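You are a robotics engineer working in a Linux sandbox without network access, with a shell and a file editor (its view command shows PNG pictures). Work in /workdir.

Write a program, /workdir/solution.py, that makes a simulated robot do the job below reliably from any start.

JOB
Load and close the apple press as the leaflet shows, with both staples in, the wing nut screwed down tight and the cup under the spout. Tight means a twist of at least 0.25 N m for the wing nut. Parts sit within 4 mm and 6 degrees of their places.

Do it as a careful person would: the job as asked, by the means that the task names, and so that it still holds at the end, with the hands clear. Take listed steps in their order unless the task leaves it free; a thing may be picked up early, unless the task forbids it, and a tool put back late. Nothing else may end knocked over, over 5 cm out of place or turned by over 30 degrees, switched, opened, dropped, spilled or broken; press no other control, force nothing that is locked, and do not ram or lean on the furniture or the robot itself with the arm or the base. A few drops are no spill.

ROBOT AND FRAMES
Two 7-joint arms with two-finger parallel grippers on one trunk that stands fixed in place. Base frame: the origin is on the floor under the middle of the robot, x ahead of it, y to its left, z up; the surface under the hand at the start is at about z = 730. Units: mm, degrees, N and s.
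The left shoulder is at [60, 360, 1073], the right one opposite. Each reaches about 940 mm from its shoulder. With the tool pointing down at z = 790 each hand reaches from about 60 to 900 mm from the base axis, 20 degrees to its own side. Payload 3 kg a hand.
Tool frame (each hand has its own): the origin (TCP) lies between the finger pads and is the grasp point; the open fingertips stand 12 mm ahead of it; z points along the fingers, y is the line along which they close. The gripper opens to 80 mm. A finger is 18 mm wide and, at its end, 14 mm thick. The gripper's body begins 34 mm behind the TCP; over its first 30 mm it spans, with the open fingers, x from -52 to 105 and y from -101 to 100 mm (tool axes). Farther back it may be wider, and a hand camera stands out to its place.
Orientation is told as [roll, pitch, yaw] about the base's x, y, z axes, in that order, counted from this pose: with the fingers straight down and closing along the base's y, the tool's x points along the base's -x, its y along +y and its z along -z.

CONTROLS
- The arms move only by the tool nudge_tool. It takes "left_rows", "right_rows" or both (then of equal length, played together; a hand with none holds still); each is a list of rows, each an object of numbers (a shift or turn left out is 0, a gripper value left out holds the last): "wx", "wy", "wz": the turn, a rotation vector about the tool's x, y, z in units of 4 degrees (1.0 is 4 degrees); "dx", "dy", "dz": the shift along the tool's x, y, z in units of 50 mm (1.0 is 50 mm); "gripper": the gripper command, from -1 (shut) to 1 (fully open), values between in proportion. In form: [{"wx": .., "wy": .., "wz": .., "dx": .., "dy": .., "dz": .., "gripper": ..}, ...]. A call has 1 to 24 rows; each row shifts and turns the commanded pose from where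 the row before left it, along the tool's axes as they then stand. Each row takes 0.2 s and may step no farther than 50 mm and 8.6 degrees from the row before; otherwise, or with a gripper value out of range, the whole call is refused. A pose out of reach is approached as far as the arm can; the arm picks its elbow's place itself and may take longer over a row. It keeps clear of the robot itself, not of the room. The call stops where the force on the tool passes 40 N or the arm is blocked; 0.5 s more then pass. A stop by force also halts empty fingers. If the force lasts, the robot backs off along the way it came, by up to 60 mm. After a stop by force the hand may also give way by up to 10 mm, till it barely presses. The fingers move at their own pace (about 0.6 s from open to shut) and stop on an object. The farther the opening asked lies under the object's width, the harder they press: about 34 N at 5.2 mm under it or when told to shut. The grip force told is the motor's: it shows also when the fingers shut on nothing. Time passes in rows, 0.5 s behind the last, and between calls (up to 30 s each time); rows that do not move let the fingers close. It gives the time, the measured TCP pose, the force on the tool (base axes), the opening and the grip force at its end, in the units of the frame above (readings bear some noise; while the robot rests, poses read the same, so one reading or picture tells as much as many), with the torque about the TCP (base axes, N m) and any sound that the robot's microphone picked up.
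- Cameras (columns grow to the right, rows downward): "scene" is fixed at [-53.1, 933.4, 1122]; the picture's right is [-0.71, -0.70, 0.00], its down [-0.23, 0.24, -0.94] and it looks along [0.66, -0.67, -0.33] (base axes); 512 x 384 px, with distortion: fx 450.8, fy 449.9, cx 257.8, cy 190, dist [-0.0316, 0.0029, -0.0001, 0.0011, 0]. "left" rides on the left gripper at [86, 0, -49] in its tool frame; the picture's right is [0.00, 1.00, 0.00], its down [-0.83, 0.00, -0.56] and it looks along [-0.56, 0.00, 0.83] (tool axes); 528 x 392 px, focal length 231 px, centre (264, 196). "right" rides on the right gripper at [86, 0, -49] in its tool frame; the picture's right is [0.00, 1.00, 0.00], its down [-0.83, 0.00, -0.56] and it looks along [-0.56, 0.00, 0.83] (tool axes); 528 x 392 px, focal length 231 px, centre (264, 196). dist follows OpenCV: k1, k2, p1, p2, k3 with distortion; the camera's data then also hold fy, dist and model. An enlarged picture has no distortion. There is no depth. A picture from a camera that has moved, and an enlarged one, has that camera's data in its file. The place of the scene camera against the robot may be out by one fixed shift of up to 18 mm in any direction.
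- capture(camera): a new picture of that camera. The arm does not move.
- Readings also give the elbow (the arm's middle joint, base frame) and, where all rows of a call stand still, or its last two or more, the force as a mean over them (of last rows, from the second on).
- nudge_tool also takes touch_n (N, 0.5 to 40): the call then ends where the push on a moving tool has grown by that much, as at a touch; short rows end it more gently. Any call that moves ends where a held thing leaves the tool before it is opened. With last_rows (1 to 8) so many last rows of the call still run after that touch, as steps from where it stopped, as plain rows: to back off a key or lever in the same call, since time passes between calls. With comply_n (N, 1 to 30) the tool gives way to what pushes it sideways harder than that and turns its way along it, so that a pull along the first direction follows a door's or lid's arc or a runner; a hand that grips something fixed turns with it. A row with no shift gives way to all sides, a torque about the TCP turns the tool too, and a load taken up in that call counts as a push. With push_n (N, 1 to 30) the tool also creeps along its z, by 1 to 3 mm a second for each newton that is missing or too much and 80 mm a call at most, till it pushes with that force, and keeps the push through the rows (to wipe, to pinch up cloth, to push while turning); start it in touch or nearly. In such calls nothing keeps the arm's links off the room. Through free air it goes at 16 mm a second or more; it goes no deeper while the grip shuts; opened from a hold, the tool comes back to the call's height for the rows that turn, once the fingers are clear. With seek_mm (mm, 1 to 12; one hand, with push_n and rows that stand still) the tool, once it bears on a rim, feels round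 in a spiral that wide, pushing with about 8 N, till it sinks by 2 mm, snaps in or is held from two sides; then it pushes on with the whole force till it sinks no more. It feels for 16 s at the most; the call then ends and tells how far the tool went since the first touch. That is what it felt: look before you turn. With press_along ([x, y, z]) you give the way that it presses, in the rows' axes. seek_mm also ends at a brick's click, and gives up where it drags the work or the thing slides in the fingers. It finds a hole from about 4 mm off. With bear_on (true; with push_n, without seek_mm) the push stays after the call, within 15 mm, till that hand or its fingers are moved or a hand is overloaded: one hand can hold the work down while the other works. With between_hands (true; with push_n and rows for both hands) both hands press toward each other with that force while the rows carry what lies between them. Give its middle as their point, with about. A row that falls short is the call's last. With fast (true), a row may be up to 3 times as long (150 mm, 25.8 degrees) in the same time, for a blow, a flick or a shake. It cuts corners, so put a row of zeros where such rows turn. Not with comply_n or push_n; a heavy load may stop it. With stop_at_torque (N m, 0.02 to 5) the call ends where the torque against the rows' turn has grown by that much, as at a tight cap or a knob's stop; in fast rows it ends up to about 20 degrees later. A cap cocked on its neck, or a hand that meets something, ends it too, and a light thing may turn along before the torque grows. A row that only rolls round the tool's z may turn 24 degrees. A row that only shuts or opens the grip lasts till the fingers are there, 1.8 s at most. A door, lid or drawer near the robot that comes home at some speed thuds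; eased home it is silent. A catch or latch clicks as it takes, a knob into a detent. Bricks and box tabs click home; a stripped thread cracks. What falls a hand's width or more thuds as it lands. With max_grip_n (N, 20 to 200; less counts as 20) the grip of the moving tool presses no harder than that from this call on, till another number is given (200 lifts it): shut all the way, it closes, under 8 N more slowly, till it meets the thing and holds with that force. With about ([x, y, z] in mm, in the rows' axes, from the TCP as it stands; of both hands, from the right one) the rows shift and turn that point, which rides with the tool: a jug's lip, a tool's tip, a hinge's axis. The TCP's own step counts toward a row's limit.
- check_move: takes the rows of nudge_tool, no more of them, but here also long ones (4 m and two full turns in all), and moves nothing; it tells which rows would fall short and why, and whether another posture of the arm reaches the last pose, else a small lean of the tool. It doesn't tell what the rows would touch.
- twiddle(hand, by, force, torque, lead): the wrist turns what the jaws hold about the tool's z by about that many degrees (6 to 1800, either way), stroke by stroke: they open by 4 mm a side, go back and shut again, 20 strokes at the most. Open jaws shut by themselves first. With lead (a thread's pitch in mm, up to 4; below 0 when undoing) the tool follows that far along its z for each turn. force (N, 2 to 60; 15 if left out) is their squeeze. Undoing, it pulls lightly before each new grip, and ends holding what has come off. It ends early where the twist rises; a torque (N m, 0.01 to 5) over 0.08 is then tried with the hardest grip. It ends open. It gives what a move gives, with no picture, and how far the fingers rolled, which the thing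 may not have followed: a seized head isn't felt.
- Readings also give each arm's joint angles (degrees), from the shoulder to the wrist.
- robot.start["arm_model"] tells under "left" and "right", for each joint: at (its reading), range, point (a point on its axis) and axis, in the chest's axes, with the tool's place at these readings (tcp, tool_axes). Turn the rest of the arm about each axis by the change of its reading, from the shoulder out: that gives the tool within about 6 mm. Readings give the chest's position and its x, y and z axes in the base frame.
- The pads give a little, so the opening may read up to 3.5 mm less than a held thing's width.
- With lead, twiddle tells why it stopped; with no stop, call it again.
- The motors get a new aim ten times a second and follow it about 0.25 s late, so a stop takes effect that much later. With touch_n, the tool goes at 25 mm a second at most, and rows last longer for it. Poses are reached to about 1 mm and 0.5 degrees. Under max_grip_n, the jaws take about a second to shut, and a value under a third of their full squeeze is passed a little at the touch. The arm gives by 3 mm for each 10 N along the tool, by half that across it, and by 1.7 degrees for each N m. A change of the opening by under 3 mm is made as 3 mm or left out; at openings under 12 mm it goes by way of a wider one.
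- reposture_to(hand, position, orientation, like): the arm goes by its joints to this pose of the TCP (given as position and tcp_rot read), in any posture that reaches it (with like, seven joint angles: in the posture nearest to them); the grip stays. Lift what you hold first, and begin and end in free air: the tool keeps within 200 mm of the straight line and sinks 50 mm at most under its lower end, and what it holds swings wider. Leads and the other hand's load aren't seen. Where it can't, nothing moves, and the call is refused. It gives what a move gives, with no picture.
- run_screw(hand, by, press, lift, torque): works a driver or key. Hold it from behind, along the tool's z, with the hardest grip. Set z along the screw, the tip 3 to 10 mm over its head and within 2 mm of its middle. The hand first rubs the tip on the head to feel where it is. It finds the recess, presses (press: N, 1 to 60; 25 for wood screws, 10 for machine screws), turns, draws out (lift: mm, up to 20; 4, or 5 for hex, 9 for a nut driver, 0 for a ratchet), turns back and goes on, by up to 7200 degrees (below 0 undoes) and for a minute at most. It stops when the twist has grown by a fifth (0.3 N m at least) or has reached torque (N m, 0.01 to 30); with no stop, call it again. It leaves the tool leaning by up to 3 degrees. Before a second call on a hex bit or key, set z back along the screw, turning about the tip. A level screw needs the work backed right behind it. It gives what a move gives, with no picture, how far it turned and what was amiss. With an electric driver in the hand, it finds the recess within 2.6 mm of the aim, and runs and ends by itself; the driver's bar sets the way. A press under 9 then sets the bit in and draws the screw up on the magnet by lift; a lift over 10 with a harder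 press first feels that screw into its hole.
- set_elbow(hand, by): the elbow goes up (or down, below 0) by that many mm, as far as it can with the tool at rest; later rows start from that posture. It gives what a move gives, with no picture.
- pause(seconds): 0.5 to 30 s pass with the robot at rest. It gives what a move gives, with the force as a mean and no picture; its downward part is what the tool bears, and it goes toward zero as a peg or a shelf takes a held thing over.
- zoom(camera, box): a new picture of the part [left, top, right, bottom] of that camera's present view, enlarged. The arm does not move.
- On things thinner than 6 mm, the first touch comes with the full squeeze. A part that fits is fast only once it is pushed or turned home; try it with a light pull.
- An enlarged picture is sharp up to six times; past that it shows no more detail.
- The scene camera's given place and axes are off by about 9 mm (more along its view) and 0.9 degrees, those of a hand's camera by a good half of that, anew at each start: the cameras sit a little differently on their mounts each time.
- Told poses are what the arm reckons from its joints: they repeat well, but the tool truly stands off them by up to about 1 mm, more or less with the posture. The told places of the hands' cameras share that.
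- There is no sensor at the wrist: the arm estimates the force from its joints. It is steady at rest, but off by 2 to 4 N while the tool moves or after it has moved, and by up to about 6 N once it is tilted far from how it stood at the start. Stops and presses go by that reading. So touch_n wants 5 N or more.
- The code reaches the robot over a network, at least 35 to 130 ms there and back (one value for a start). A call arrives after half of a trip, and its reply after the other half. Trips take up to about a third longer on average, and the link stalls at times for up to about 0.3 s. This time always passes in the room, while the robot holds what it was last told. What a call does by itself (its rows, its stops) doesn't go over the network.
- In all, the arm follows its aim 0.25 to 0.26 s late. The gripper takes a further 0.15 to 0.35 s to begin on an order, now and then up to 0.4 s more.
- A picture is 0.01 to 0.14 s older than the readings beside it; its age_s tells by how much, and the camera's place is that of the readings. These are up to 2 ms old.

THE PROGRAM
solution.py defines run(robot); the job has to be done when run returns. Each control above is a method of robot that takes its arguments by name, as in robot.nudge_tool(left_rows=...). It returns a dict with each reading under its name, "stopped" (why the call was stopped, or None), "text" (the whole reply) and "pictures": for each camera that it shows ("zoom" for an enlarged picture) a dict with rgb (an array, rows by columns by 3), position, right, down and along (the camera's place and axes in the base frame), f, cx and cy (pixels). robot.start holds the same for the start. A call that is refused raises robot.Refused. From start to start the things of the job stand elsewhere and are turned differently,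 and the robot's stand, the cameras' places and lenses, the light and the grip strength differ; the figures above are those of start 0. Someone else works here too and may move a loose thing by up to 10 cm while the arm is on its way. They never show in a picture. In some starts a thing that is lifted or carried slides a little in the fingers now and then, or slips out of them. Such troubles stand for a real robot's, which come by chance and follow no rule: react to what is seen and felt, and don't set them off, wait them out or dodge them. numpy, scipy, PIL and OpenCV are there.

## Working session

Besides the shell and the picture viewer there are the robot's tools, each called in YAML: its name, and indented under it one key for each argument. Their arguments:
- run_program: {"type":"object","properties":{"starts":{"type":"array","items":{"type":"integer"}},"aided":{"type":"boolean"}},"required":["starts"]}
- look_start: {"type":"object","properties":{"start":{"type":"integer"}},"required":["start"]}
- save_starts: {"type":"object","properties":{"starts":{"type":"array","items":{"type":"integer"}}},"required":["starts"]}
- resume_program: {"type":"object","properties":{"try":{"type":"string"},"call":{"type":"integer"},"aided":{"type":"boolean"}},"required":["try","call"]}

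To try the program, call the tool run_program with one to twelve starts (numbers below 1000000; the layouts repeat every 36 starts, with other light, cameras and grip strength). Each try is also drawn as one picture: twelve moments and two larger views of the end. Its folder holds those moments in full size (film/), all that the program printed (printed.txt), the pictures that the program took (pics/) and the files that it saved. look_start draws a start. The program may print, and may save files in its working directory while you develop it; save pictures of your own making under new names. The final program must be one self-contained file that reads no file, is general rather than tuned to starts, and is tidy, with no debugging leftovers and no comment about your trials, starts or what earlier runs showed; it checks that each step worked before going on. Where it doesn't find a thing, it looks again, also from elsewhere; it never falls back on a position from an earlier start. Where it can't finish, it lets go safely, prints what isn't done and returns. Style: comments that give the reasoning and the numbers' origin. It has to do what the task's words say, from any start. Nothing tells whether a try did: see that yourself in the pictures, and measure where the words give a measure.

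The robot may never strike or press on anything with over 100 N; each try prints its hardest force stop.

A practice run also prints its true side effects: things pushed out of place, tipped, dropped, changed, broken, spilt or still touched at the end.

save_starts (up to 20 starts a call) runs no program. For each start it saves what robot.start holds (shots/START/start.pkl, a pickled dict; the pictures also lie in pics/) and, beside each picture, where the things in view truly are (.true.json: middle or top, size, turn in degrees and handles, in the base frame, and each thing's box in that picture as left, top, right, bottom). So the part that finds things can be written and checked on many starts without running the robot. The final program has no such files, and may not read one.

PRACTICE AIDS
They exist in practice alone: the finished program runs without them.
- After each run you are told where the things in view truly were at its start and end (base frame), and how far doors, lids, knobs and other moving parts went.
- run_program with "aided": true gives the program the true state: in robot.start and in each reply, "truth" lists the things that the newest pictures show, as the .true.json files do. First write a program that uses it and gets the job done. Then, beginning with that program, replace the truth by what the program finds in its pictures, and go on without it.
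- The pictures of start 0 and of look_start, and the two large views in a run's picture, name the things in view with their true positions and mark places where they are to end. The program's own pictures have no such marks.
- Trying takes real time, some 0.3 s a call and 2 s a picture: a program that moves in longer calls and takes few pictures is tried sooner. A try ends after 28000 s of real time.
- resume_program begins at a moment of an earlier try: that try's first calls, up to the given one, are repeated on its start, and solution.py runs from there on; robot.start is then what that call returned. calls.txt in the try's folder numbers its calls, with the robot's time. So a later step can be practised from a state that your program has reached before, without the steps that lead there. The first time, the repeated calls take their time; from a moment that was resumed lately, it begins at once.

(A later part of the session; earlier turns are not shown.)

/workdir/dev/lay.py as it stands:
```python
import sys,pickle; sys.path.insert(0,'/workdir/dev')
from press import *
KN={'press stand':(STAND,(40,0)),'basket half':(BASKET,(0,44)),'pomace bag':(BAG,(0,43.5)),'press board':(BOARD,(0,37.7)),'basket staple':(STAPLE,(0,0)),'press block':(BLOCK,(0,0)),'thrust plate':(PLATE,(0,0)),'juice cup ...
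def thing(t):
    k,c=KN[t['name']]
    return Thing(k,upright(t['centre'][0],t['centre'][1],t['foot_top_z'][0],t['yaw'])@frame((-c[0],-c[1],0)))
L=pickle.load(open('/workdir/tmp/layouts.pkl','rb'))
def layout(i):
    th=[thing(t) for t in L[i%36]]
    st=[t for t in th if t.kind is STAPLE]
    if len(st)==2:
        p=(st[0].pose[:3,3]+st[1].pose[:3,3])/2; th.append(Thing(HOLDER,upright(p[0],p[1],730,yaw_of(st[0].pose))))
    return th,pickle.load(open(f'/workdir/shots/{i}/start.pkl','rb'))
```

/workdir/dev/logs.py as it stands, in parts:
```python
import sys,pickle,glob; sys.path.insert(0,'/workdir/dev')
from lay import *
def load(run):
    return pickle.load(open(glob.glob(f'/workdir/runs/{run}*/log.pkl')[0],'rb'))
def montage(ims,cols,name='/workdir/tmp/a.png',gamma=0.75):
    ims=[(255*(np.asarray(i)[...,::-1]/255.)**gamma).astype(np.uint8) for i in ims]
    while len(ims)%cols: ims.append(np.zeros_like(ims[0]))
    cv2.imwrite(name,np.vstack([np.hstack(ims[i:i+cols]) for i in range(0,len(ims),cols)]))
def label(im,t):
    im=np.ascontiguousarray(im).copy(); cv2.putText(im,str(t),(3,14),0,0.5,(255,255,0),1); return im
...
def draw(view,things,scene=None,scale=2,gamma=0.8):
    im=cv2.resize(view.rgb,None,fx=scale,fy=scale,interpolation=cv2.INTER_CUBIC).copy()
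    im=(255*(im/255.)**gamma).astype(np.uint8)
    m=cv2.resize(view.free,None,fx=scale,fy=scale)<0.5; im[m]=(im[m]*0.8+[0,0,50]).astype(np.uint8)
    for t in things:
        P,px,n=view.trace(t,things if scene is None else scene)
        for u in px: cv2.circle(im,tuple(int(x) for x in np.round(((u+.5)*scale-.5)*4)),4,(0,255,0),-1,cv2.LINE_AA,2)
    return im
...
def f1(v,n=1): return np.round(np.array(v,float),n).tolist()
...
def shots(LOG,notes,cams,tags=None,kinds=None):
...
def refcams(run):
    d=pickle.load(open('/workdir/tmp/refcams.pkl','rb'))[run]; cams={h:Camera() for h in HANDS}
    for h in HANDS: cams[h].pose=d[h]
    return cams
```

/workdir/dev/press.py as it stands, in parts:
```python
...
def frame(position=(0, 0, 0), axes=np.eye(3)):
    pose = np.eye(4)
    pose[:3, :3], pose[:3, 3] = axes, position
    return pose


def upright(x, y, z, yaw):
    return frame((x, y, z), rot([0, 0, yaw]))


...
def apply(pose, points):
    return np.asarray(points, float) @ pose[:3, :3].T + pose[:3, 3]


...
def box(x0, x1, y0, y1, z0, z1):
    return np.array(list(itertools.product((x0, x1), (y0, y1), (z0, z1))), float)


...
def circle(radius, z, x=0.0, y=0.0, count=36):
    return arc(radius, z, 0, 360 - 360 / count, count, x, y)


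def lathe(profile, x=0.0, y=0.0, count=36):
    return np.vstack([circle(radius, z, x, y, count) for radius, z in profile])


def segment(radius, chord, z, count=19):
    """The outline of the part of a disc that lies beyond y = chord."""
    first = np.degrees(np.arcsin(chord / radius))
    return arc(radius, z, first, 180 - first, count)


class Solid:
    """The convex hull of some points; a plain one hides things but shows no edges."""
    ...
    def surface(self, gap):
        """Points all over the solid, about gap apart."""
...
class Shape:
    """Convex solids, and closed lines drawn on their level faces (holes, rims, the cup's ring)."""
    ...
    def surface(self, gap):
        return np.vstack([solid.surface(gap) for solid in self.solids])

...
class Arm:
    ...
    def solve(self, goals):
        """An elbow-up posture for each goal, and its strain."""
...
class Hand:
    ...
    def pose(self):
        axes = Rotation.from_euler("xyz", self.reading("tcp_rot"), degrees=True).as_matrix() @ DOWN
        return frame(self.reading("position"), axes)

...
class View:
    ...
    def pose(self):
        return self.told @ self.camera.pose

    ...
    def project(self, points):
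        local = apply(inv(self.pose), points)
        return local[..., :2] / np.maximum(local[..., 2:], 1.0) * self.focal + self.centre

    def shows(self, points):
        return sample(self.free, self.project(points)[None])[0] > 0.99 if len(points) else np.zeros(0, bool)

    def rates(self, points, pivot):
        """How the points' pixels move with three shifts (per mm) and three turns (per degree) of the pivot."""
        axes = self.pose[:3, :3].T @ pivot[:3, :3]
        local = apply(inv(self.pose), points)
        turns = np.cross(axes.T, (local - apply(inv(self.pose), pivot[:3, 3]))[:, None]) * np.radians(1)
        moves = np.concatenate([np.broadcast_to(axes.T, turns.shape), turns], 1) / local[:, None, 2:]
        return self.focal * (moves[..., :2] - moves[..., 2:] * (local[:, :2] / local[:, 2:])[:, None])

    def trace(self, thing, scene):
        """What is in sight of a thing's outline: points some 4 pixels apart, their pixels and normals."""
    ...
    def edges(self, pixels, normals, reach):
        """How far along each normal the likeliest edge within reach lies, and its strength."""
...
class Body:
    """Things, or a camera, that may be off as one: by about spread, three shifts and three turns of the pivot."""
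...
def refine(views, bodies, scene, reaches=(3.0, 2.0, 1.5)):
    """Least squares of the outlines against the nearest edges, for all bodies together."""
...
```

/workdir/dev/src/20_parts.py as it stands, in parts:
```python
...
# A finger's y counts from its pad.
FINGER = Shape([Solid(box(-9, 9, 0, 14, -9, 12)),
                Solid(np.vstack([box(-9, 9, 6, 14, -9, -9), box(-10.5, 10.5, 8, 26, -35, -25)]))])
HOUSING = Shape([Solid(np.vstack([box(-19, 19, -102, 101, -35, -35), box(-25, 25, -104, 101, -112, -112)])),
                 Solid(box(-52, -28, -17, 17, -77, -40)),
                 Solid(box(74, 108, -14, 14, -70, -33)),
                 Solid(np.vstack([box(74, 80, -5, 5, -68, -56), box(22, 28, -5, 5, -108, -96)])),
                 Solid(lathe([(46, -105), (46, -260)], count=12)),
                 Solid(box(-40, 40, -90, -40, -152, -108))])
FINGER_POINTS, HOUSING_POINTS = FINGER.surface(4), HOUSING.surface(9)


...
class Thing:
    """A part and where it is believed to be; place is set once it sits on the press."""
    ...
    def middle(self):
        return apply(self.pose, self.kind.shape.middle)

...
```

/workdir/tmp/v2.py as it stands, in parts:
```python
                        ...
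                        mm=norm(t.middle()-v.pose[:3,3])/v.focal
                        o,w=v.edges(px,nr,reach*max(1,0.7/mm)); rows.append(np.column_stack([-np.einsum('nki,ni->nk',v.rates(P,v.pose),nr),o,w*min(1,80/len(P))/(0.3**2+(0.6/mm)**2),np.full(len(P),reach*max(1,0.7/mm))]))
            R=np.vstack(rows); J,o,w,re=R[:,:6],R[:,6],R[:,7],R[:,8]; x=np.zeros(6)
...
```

View /workdir/tmp/a.png

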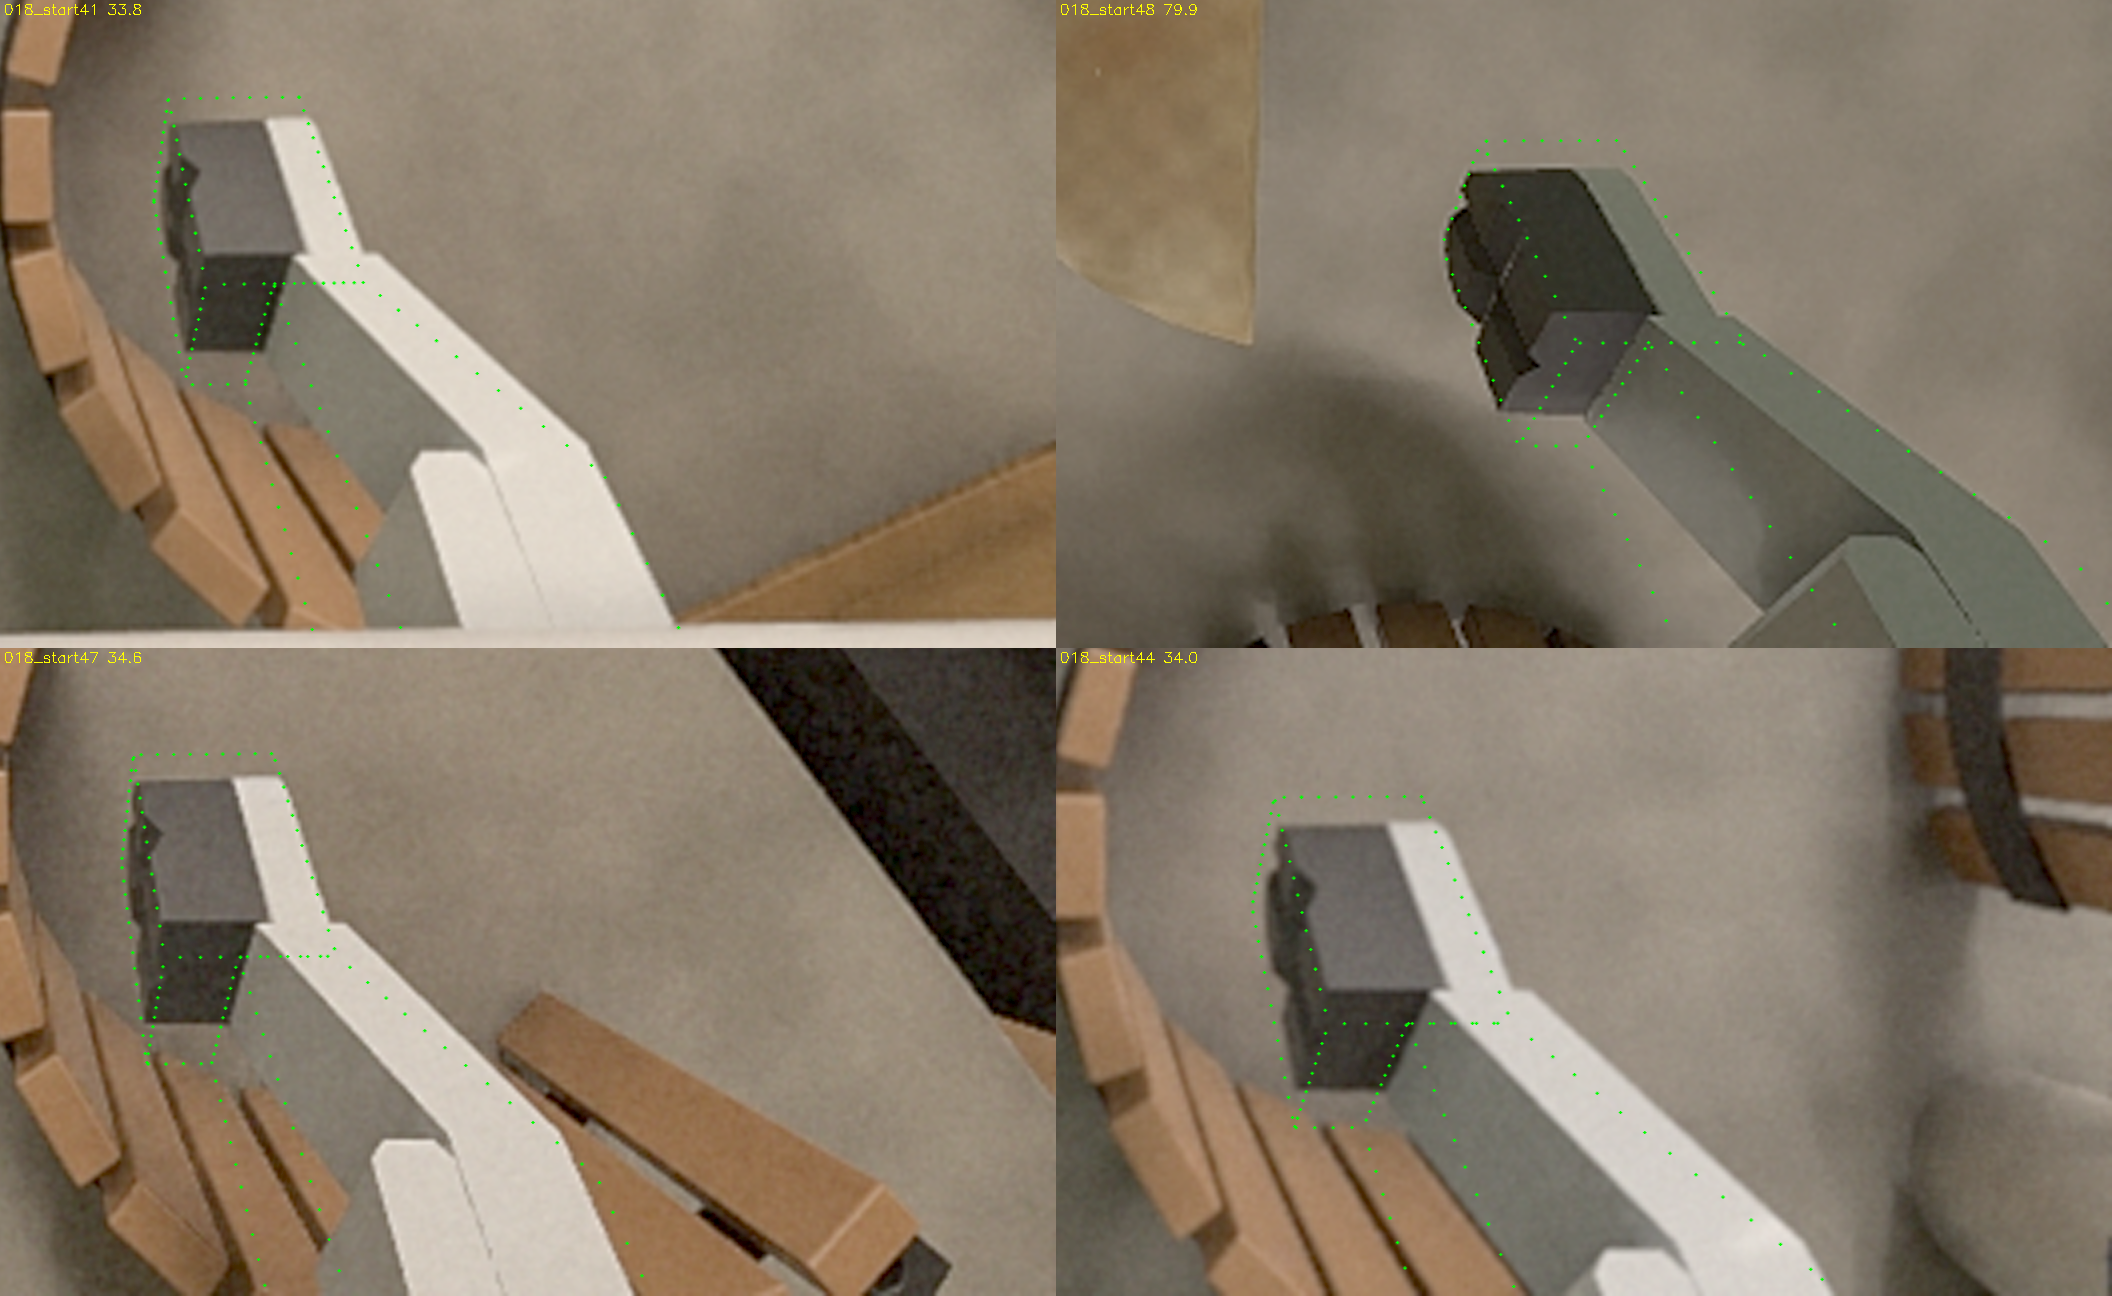

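```bash
cd /workdir; cat > dev/shapefit.py <<'E'
import sys,time; sys.path.insert(0,'/workdir/dev')
from logs import *
from scipy.spatial import cKDTree
class K:  # light kind
    def __init__(s,shape): s.shape=shape
def shapefit(make,d,free,obs,reaches=(3,2,1.5,1,1),poses=None,prior=3.0,verbose=True):
    """obs: list of (view, pose, scene). poses: spread for per-observation pose freedom or None. reach in mm"""
    d=dict(d); d0=dict(d); obs=[list(o) for o in obs]; bodies={}
    for reach in reaches:
        sh=make(d); kind=K(sh); V0=sh.edges[:,:2].reshape(-1,3)
        moved={}
        for k in free:
            V=make({**d,k:d[k]+.01}).edges[:,:2].reshape(-1,3); moved[k]=(V[cKDTree(V).query(V0)[1]]-V0).reshape(-1,2,3)/.01
        H=np.diag([1/prior**2]*len(free)); g=np.array([(d0[k]-d[k])/prior**2 for k in free]); res=[]; sup=[]
        A,B=sh.edges[:,0],sh.edges[:,1]; L2=((B-A)**2).sum(1)
        for i,o in enumerate(obs):
            v,T,scene=o; t=Thing(kind,T); mm=norm(t.middle()-v.pose[:3,3])/v.focal; re=max(1.5,reach/mm)
            if poses is not None:
                b=Body([t],poses); b.moved=bodies.get(i,np.zeros(6)); refine([v],[b],scene,(re,)); bodies[i]=b.moved; o[1]=T=t.pose
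            P,px,nr=v.trace(t,scene)
            if len(P)<10: continue
            Q=apply(inv(T),P); lam=np.clip(((Q[:,None]-A)*(B-A)).sum(2)/L2,0,1); e=norm(A+lam[...,None]*(B-A)-Q[:,None],axis=2).argmin(1); lam=lam[np.arange(len(e)),e][:,None]
            Rr=np.einsum('nki,ni->nk',v.rates(P,T),nr)
            J=np.array([(((1-lam)*moved[k][e,0]+lam*moved[k][e,1])*Rr[:,:3]).sum(1) for k in free]).T
            off,w=v.edges(px,nr,re); sup.append((w*np.exp(-(off/1.5)**2)).mean()); res.append(off[w>.5]*mm); w=w/(1+(1.5*off/re)**2)**2/4
            if poses is not None:
                Jp=np.einsum('nki,ni->nk',v.rates(P,b.pivot),nr)*b.spread; Hp=Jp.T@(Jp*w[:,None])+np.eye(6); C=J.T@(Jp*w[:,None]); H-=C@np.linalg.solve(Hp,C.T); g-=C@np.linalg.solve(Hp,Jp.T@(w*off)-b.moved)
            H+=J.T@(J*w[:,None]); g+=J.T@(w*off)
        x=np.linalg.solve(H,g)
        for k,dx in zip(free,x): d[k]+=np.clip(1.3*dx,-2,2)
    if verbose: print({k:round(float(d[k]),2) for k in free},'sd',f1(np.sqrt(np.diag(inv(H))),2),'res',round(float(np.median(np.abs(np.concatenate(res)))),3),'support',round(float(np.mean(sup)),2),len(sup))
    return d,obs
E
cat > tmp/v4.py <<'E'
import sys; sys.path.insert(0,'dev')
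from shapefit import *
def make(d):
    return Shape([Solid(box(-d['x'],d['x'],d['y0'],d['y1'],d['z0'],d['z1'])),Solid(box(-d['x'],d['x'],d['y1']+.05,d['y2'],d['z0'],d['z1'])),
      Solid(np.vstack([box(-d['xa'],d['xa'],d['a0'],d['a1'],d['z0']-.05,d['z0']-.05),box(-d['xb'],d['xb'],d['b0'],d['b1'],d['zb'],d['zb'])])),
      Solid(box(-d['xb'],d['xb'],d['c0'],d['b1'],-40,d['zb']-.05))])
d=dict(x=8.75,y0=0.5,y1=10,y2=14.5,z0=-7,z1=9.5,xa=8.75,a0=9.5,a1=16,xb=10.5,b0=19.5,b1=26,zb=-24,c0=14)
obs=[]
for run in ('018_start41','018_start48','018_start47','018_start44','018_start45'):
    LOG,notes=load(run); cams=refcams(run)
    for n,v,ts in [s for s in shots(LOG,notes,cams,['hover']) if s[0][2]=='left'][:6]:
        v.free[:]=0; v.free[3:-12,3:-3]=1
        for a in (0,180): obs.append((v,v.tool@upright(0,0,0,a)@frame((0,v.opening/2,0)),[]))
d,_=shapefit(make,d,list(d),obs,(2,1.5,1.5,1,1,1,.7,.7))
ims=[]
for i in (4,12,32,42):
    v=obs[i][0]; ims.append(draw(v,[Thing(K(make(d)),o[1]) for o in obs[i:i+2]],scale=4,gamma=0.6)[230*4:,264*4:])
montage(ims,2,gamma=1)
E
export OMP_NUM_THREADS=1 OPENBLAS_NUM_THREADS=1; python3 tmp/v4.py;  python3 -c "
import cv2; im=cv2.imread('/workdir/tmp/a.png'); cv2.imwrite('/workdir/tmp/a.png',cv2.resize(im,None,fx=.65,fy=.65,interpolation=cv2.INTER_AREA))"
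```

```text
{'x': 8.55, 'y0': -0.09, 'y1': 9.51, 'y2': 14.54, 'z0': -5.94, 'z1': 9.59, 'xa': 8.61, 'a0': 8.24, 'a1': 15.88, 'xb': 11.0, 'b0': 17.26, 'b1': 24.93, 'zb': -23.4, 'c0': 12.89} sd [0.07, 0.04, 0.05, 0.07, 0.04, 0.08, 0.12, 0.06, 0.16, 0.15, 0.1, 0.13, 0.09, 0.15] res 0.427 support 0.39 60
```

View /workdir/tmp/a.png

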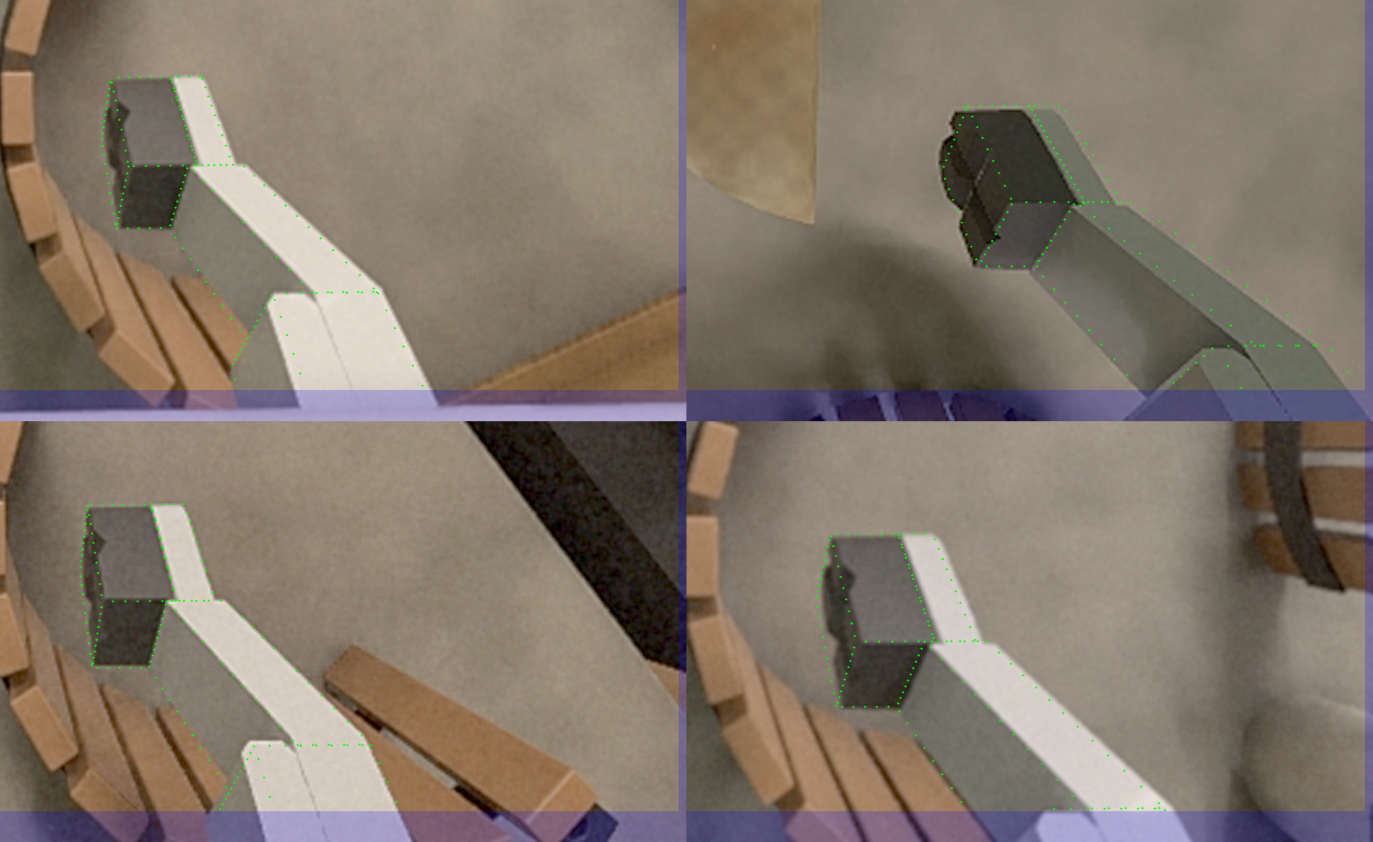

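```bash
cd /workdir; python3 - <<'E'
p='/workdir/dev/src/20_parts.py'; s=open(p).read()
old=s[s.index("FINGER = Shape("):s.index("HOUSING = Shape(")]
s=s.replace(old,'''FINGER = Shape([Solid(box(-8.6, 8.6, 0, 9.5, -6, 9.6)), Solid(box(-8.6, 8.6, 9.6, 14.5, -6, 9.6)),
                Solid(np.vstack([box(-8.6, 8.6, 8.4, 15.9, -6, -6), box(-11, 11, 17.5, 25, -23.4, -23.4)])),
                Solid(box(-11, 11, 12.5, 25, -40, -23.4), plain=True)])
''')
s=s.replace('''FINGER_POINTS, HOUSING_POINTS = FINGER.surface(4), HOUSING.surface(9)
''','''FINGER_POINTS = np.vstack([FINGER.surface(4), Solid(box(-9, 9, 0, 14, 9, 12)).surface(4)])  # it touches 12 mm ahead
HOUSING_POINTS = HOUSING.surface(9)
''')
open(p,'w').write(s)
E
cat dev/src/*.py > dev/press.py
cat > tmp/q.py <<'E'
import sys; sys.path.insert(0,'dev')
from logs import *
run=sys.argv[1]; LOG,notes=load(run); cams=refcams(run)
kinds=sys.argv[2].split(','); tags=sys.argv[3].split(','); ims=[]
for n,v,ts in shots(LOG,notes,cams,tags,kinds):
    t=min([t for t in ts if t.kind.name==n[3]],key=lambda t:norm(t.middle()-apply(n[4],t.kind.shape.middle)))
    c=np.clip(v.project(t.middle()),[70,60],[458,332]).astype(int)*4
    im=draw(v,[t] if len(sys.argv)>5 else [],ts,scale=4,gamma=0.65)[c[1]-240:c[1]+240,c[0]-240:c[0]+240]
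    ims.append(label(im,f'{n[0]} {n[1]} {n[3]}'))
montage(ims[:int(sys.argv[4])],len(tags),gamma=1)
E
python3 tmp/q.py 018_start41 staple hover,around,above,left 8
```

```text
(no output)
```

View /workdir/tmp/a.png

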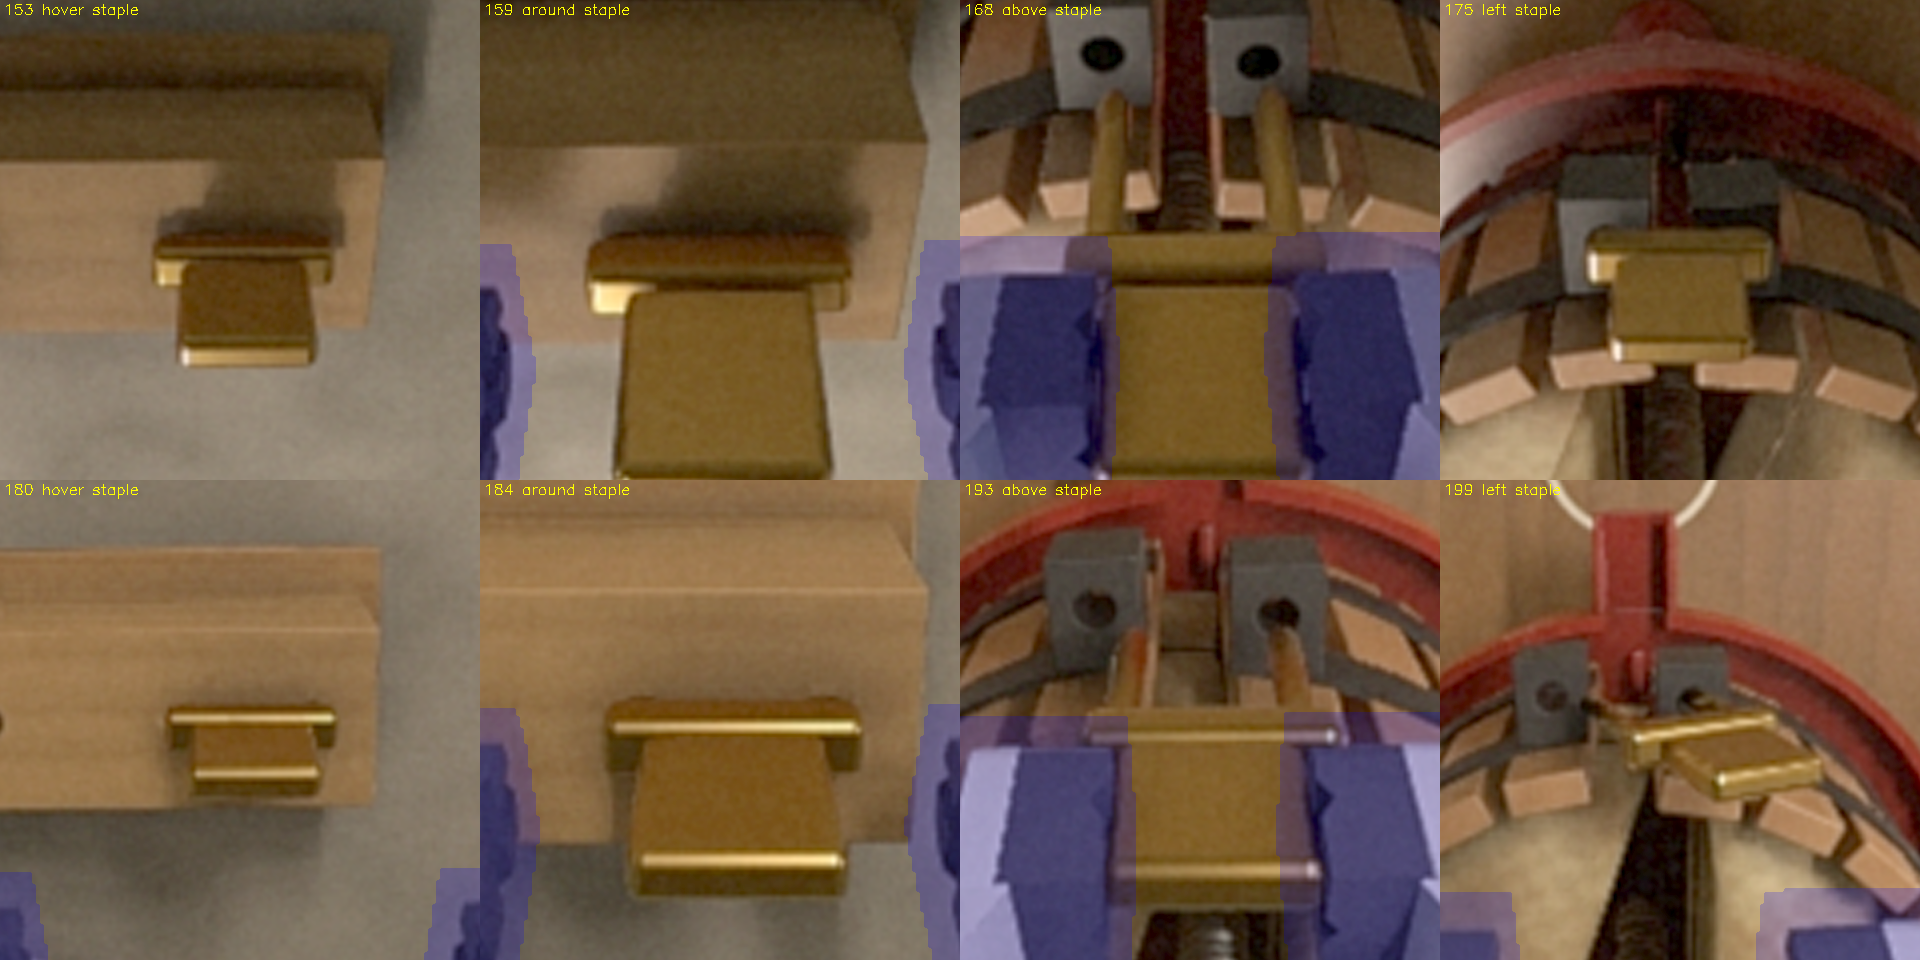

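```bash
cd /workdir; cat > tmp/v5.py <<'E'
import sys; sys.path.insert(0,'dev')
from shapefit import *
M={}
def reg(name,**d):
    def f(fn): M[name]=(fn,d); return fn
    return f
@reg('block',x=12,y=50,z=22)
def _(d): return Shape([Solid(box(-d['x'],d['x'],-d['y'],d['y'],0,d['z']))])
@reg('board',r=73.5,c=2,t=12,hx=19.6,h0=32.4,h1=47.6,hz=28)
def _(d): return Shape([Solid(np.vstack([segment(d['r'],d['c'],z) for z in (0,d['t'])])),Solid(box(-d['hx'],d['hx'],d['h0'],d['h1'],d['t'],d['hz']))])
@reg('thrust plate',r=44,t=6,h=17,z=20,i=9)
def _(d): return Shape([Solid(lathe([(d['r'],0),(d['r'],d['t'])])),Solid(lathe([(d['h'],d['t']),(d['h'],d['z'])]))],[circle(d['i'],d['z']+.2)])
@reg('cup',r0=23.4,r1=27,z=44,i=24.2)
def _(d): return Shape([Solid(lathe([(d['r0'],0),(d['r1'],d['z'])]))],[circle(d['i'],d['z']+.2)])
@reg('wing nut',h=18,z=30,i=8,r=5.6,R=8.4,a=45,b=58,wz=18)
def _(d): return Shape([Solid(lathe([(d['h'],0),(d['h'],d['z'])]))]+[Solid(lathe([(r,s*a),(r,s*b)],count=16)[:,[2,0,1]]+[0,0,d['wz']]) for s in (1,-1) for r,a,b in ((d['r'],17,d['a']),(d['R'],d['a'],d['b']))],[circle(d['i'],d['z']+.2)])
@reg('staple',p=2.5,tip=.8,tz=5,hy=12,bx=4,by=16,b0=30,b1=36,tx=2.5,ty=11,tt=60)
def _(d): return Shape([Solid(lathe([(d['tip'],0),(d['p'],d['tz']),(d['p'],d['b0'])],y=s*d['hy'],count=12)) for s in (1,-1)]+[Solid(box(-d['bx'],d['bx'],-d['by'],d['by'],d['b0'],d['b1'])),Solid(box(-d['tx'],d['tx'],-d['ty'],d['ty'],d['b1'],d['tt']))])
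@reg('staple holder',x=18,y=55,z=34,fx=28,fy=57,fz=4)
def _(d): return Shape([Solid(box(-d['x'],d['x'],-d['y'],d['y'],0,d['z'])),Solid(box(-d['fx'],d['fx'],-d['fy'],d['fy'],0,d['fz']))])
@reg('basket half',pitch=16.16,ri=76,ro=83.7,w=8.8,h=87.6,l0=84,l1=104.2,y0=4.2,y1=19.7,z0=58,z1=74,hr=3.4,hx=95,hy=12)
def _(d): return Shape([Solid(apply(upright(0,0,0,90+k*d['pitch']),box(d['ri'],d['ro'],-d['w'],d['w'],0,d['h']))) for k in range(-5,6)]+[Solid(box(d['l0'],d['l1'],d['y0'],d['y1'],d['z0'],d['z1'])*[s,1,1]) for s in (1,-1)],[circle(d['hr'],d['z1']+.2,s*d['hx'],d['hy'],16) for s in (1,-1)])
@reg('stand',x0=-110,x1=190,y=110,b=18,R=103.7,z0=72,z1=89.3,sx=130,sy=11.8,s0=70,r=7.3,top=248,r1=27.9,r2=32.1,rx=146.8,Ri=100)
def _(d): return Shape([Solid(box(d['x0'],d['x1'],-d['y'],d['y'],0,d['b'])),Solid(lathe([(d['R'],d['z0']),(d['R'],d['z1'])],count=48)),Solid(box(102,d['sx'],-d['sy'],d['sy'],d['s0'],d['z1'])),Solid(lathe([(d['r'],80),(d['r'],d['top']-2),(d['r']-2,d['top'])],count=20))],[circle(d['r1'],d['b']+.2,d['rx']),circle(d['r2'],d['b']+.2,d['rx']),circle(d['Ri'],d['z1']+.2,count=48)])
@reg('bag',r0=69,r1=71.5,r2=72,r3=72,r4=71.3,r5=67,r6=62,c0=18,c1=15.8,c2=15,c3=15,c4=15.5,c5=16.8,c6=20)
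def _(d): return Shape([Solid(np.vstack([segment(d['r%d'%k],d['c%d'%k],z) for k,z in enumerate((0,6,20,54,66,71,74))]))])
if __name__=='__main__':
  for name in sys.argv[1:]:
    make,d=M[name]; obs=[]
    for run in ('018_start41','018_start48','018_start47','018_start44','018_start45'):
        LOG,notes=load(run); cams=refcams(run); got=[]
        for n,v,ts in shots(LOG,notes,cams,['hover','around','left','above','outside'],{'staple holder':['staple'],'stand':['bag','basket half','cup','block']}.get(name,[name,'staple'] if name=='basket half' else [name])):
            for t in ts:
                if t.kind.name==name and t.tilt==0 and norm(t.middle()-v.pose[:3,3])<(330 if name=='stand' else 240) and v.shows(t.middle()[None])[0]|(name in('stand','basket half')): got.append((v,t.pose,[x for x in ts if x is not t]))
        obs+=got[::max(1,len(got)//14)]
    print(name,end=' '); d,obs=shapefit(make,d,list(d),obs,(3,2,1.5,1.5,1,1,1),poses=(.7,.7,.3,0,0,.5))
    pickle.dump(d,open(f'tmp/shape_{name}.pkl','wb'))
    ims=[]
    for v,T,sc in obs[1::max(1,len(obs)//6)][:6]:
        t=Thing(K(make(d)),T); ims.append(draw(v,[t],sc,scale=1.25,gamma=.7))
    montage(ims,3,f'tmp/shape_{name}.png',gamma=1)
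E
export OMP_NUM_THREADS=1 OPENBLAS_NUM_THREADS=1; python3 tmp/v5.py block board "thrust plate" cup staple > tmp/o1 2>&1 & python3 tmp/v5.py "staple holder" "basket half" stand bag; wait; cat tmp/o1
```

```text
staple holder {'x': 17.96, 'y': 55.2, 'z': 33.39, 'fx': 28.14, 'fy': 60.42, 'fz': 2.31} sd [0.05, 0.09, 0.14, 0.09, 0.11, 0.17] res 0.169 support 0.82 20
basket half {'pitch': 16.15, 'ri': 75.34, 'ro': 83.0, 'w': 8.58, 'h': 87.84, 'l0': 82.29, 'l1': 103.78, 'y0': 4.11, 'y1': 19.63, 'z0': 58.28, 'z1': 73.95, 'hr': 3.54, 'hx': 95.01, 'hy': 11.87} sd [0.01, 0.06, 0.06, 0.02, 0.1, 0.18, 0.11, 0.09, 0.08, 0.3, 0.14, 0.08, 0.13, 0.13] res 0.294 support 0.71 73
stand {'x0': -108.92, 'x1': 189.39, 'y': 109.34, 'b': 17.23, 'R': 102.95, 'z0': 71.95, 'z1': 89.86, 'sx': 128.99, 'sy': 11.98, 's0': 70.46, 'r': 7.94, 'top': 247.41, 'r1': 28.18, 'r2': 31.29, 'rx': 146.3, 'Ri': 98.85} sd [0.1, 0.11, 0.07, 0.11, 0.06, 0.15, 0.09, 0.34, 0.14, 0.26, 0.02, 0.18, 0.1, 0.09, 0.13, 0.06] res 0.223 support 0.77 91
bag {'r0': 66.37, 'r1': 70.95, 'r2': 71.55, 'r3': 71.13, 'r4': 71.38, 'r5': 68.27, 'r6': 64.71, 'c0': 18.47, 'c1': 13.55, 'c2': 15.13, 'c3': 14.09, 'c4': 15.23, 'c5': 16.09, 'c6': 16.75} sd [0.34, 0.13, 0.14, 0.29, 0.07, 0.08, 0.21, 2.19, 0.22, 1.39, 0.29, 0.16, 0.09, 0.08] res 0.198 support 0.67 64
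block {'x': 11.68, 'y': 49.43, 'z': 21.56} sd [0.02, 0.06, 0.1] res 0.192 support 0.76 73
board {'r': 73.81, 'c': 2.22, 't': 11.57, 'hx': 19.64, 'h0': 34.4, 'h1': 48.5, 'hz': 27.14} sd [0.06, 0.07, 0.04, 0.04, 0.09, 0.09, 0.06] res 0.176 support 0.75 56
thrust plate {'r': 44.22, 't': 5.61, 'h': 17.0, 'z': 20.16, 'i': 8.79} sd [0.08, 0.09, 0.07, 0.09, 0.08] res 0.165 support 0.77 10
cup {'r0': 22.85, 'r1': 27.11, 'z': 44.64, 'i': 23.91} sd [0.1, 0.08, 0.09, 0.1] res 0.129 support 0.84 10
staple {'p': 2.36, 'tip': 1.14, 'tz': 4.95, 'hy': 11.59, 'bx': 3.5, 'by': 15.55, 'b0': 30.9, 'b1': 36.03, 'tx': 1.86, 'ty': 10.64, 'tt': 59.95} sd [0.05, 0.17, 0.74, 0.05, 0.08, 0.08, 0.17, 0.14, 0.04, 0.05, 0.09] res 0.236 support 0.72 55
```

```bash
cd /workdir; python3 -c "
import cv2,numpy as np
im=np.vstack([cv2.imread('tmp/shape_bag.png'),cv2.imread('tmp/shape_basket half.png')[:490]]); cv2.imwrite('tmp/a.png',im)"
```

```text
(no output)
```

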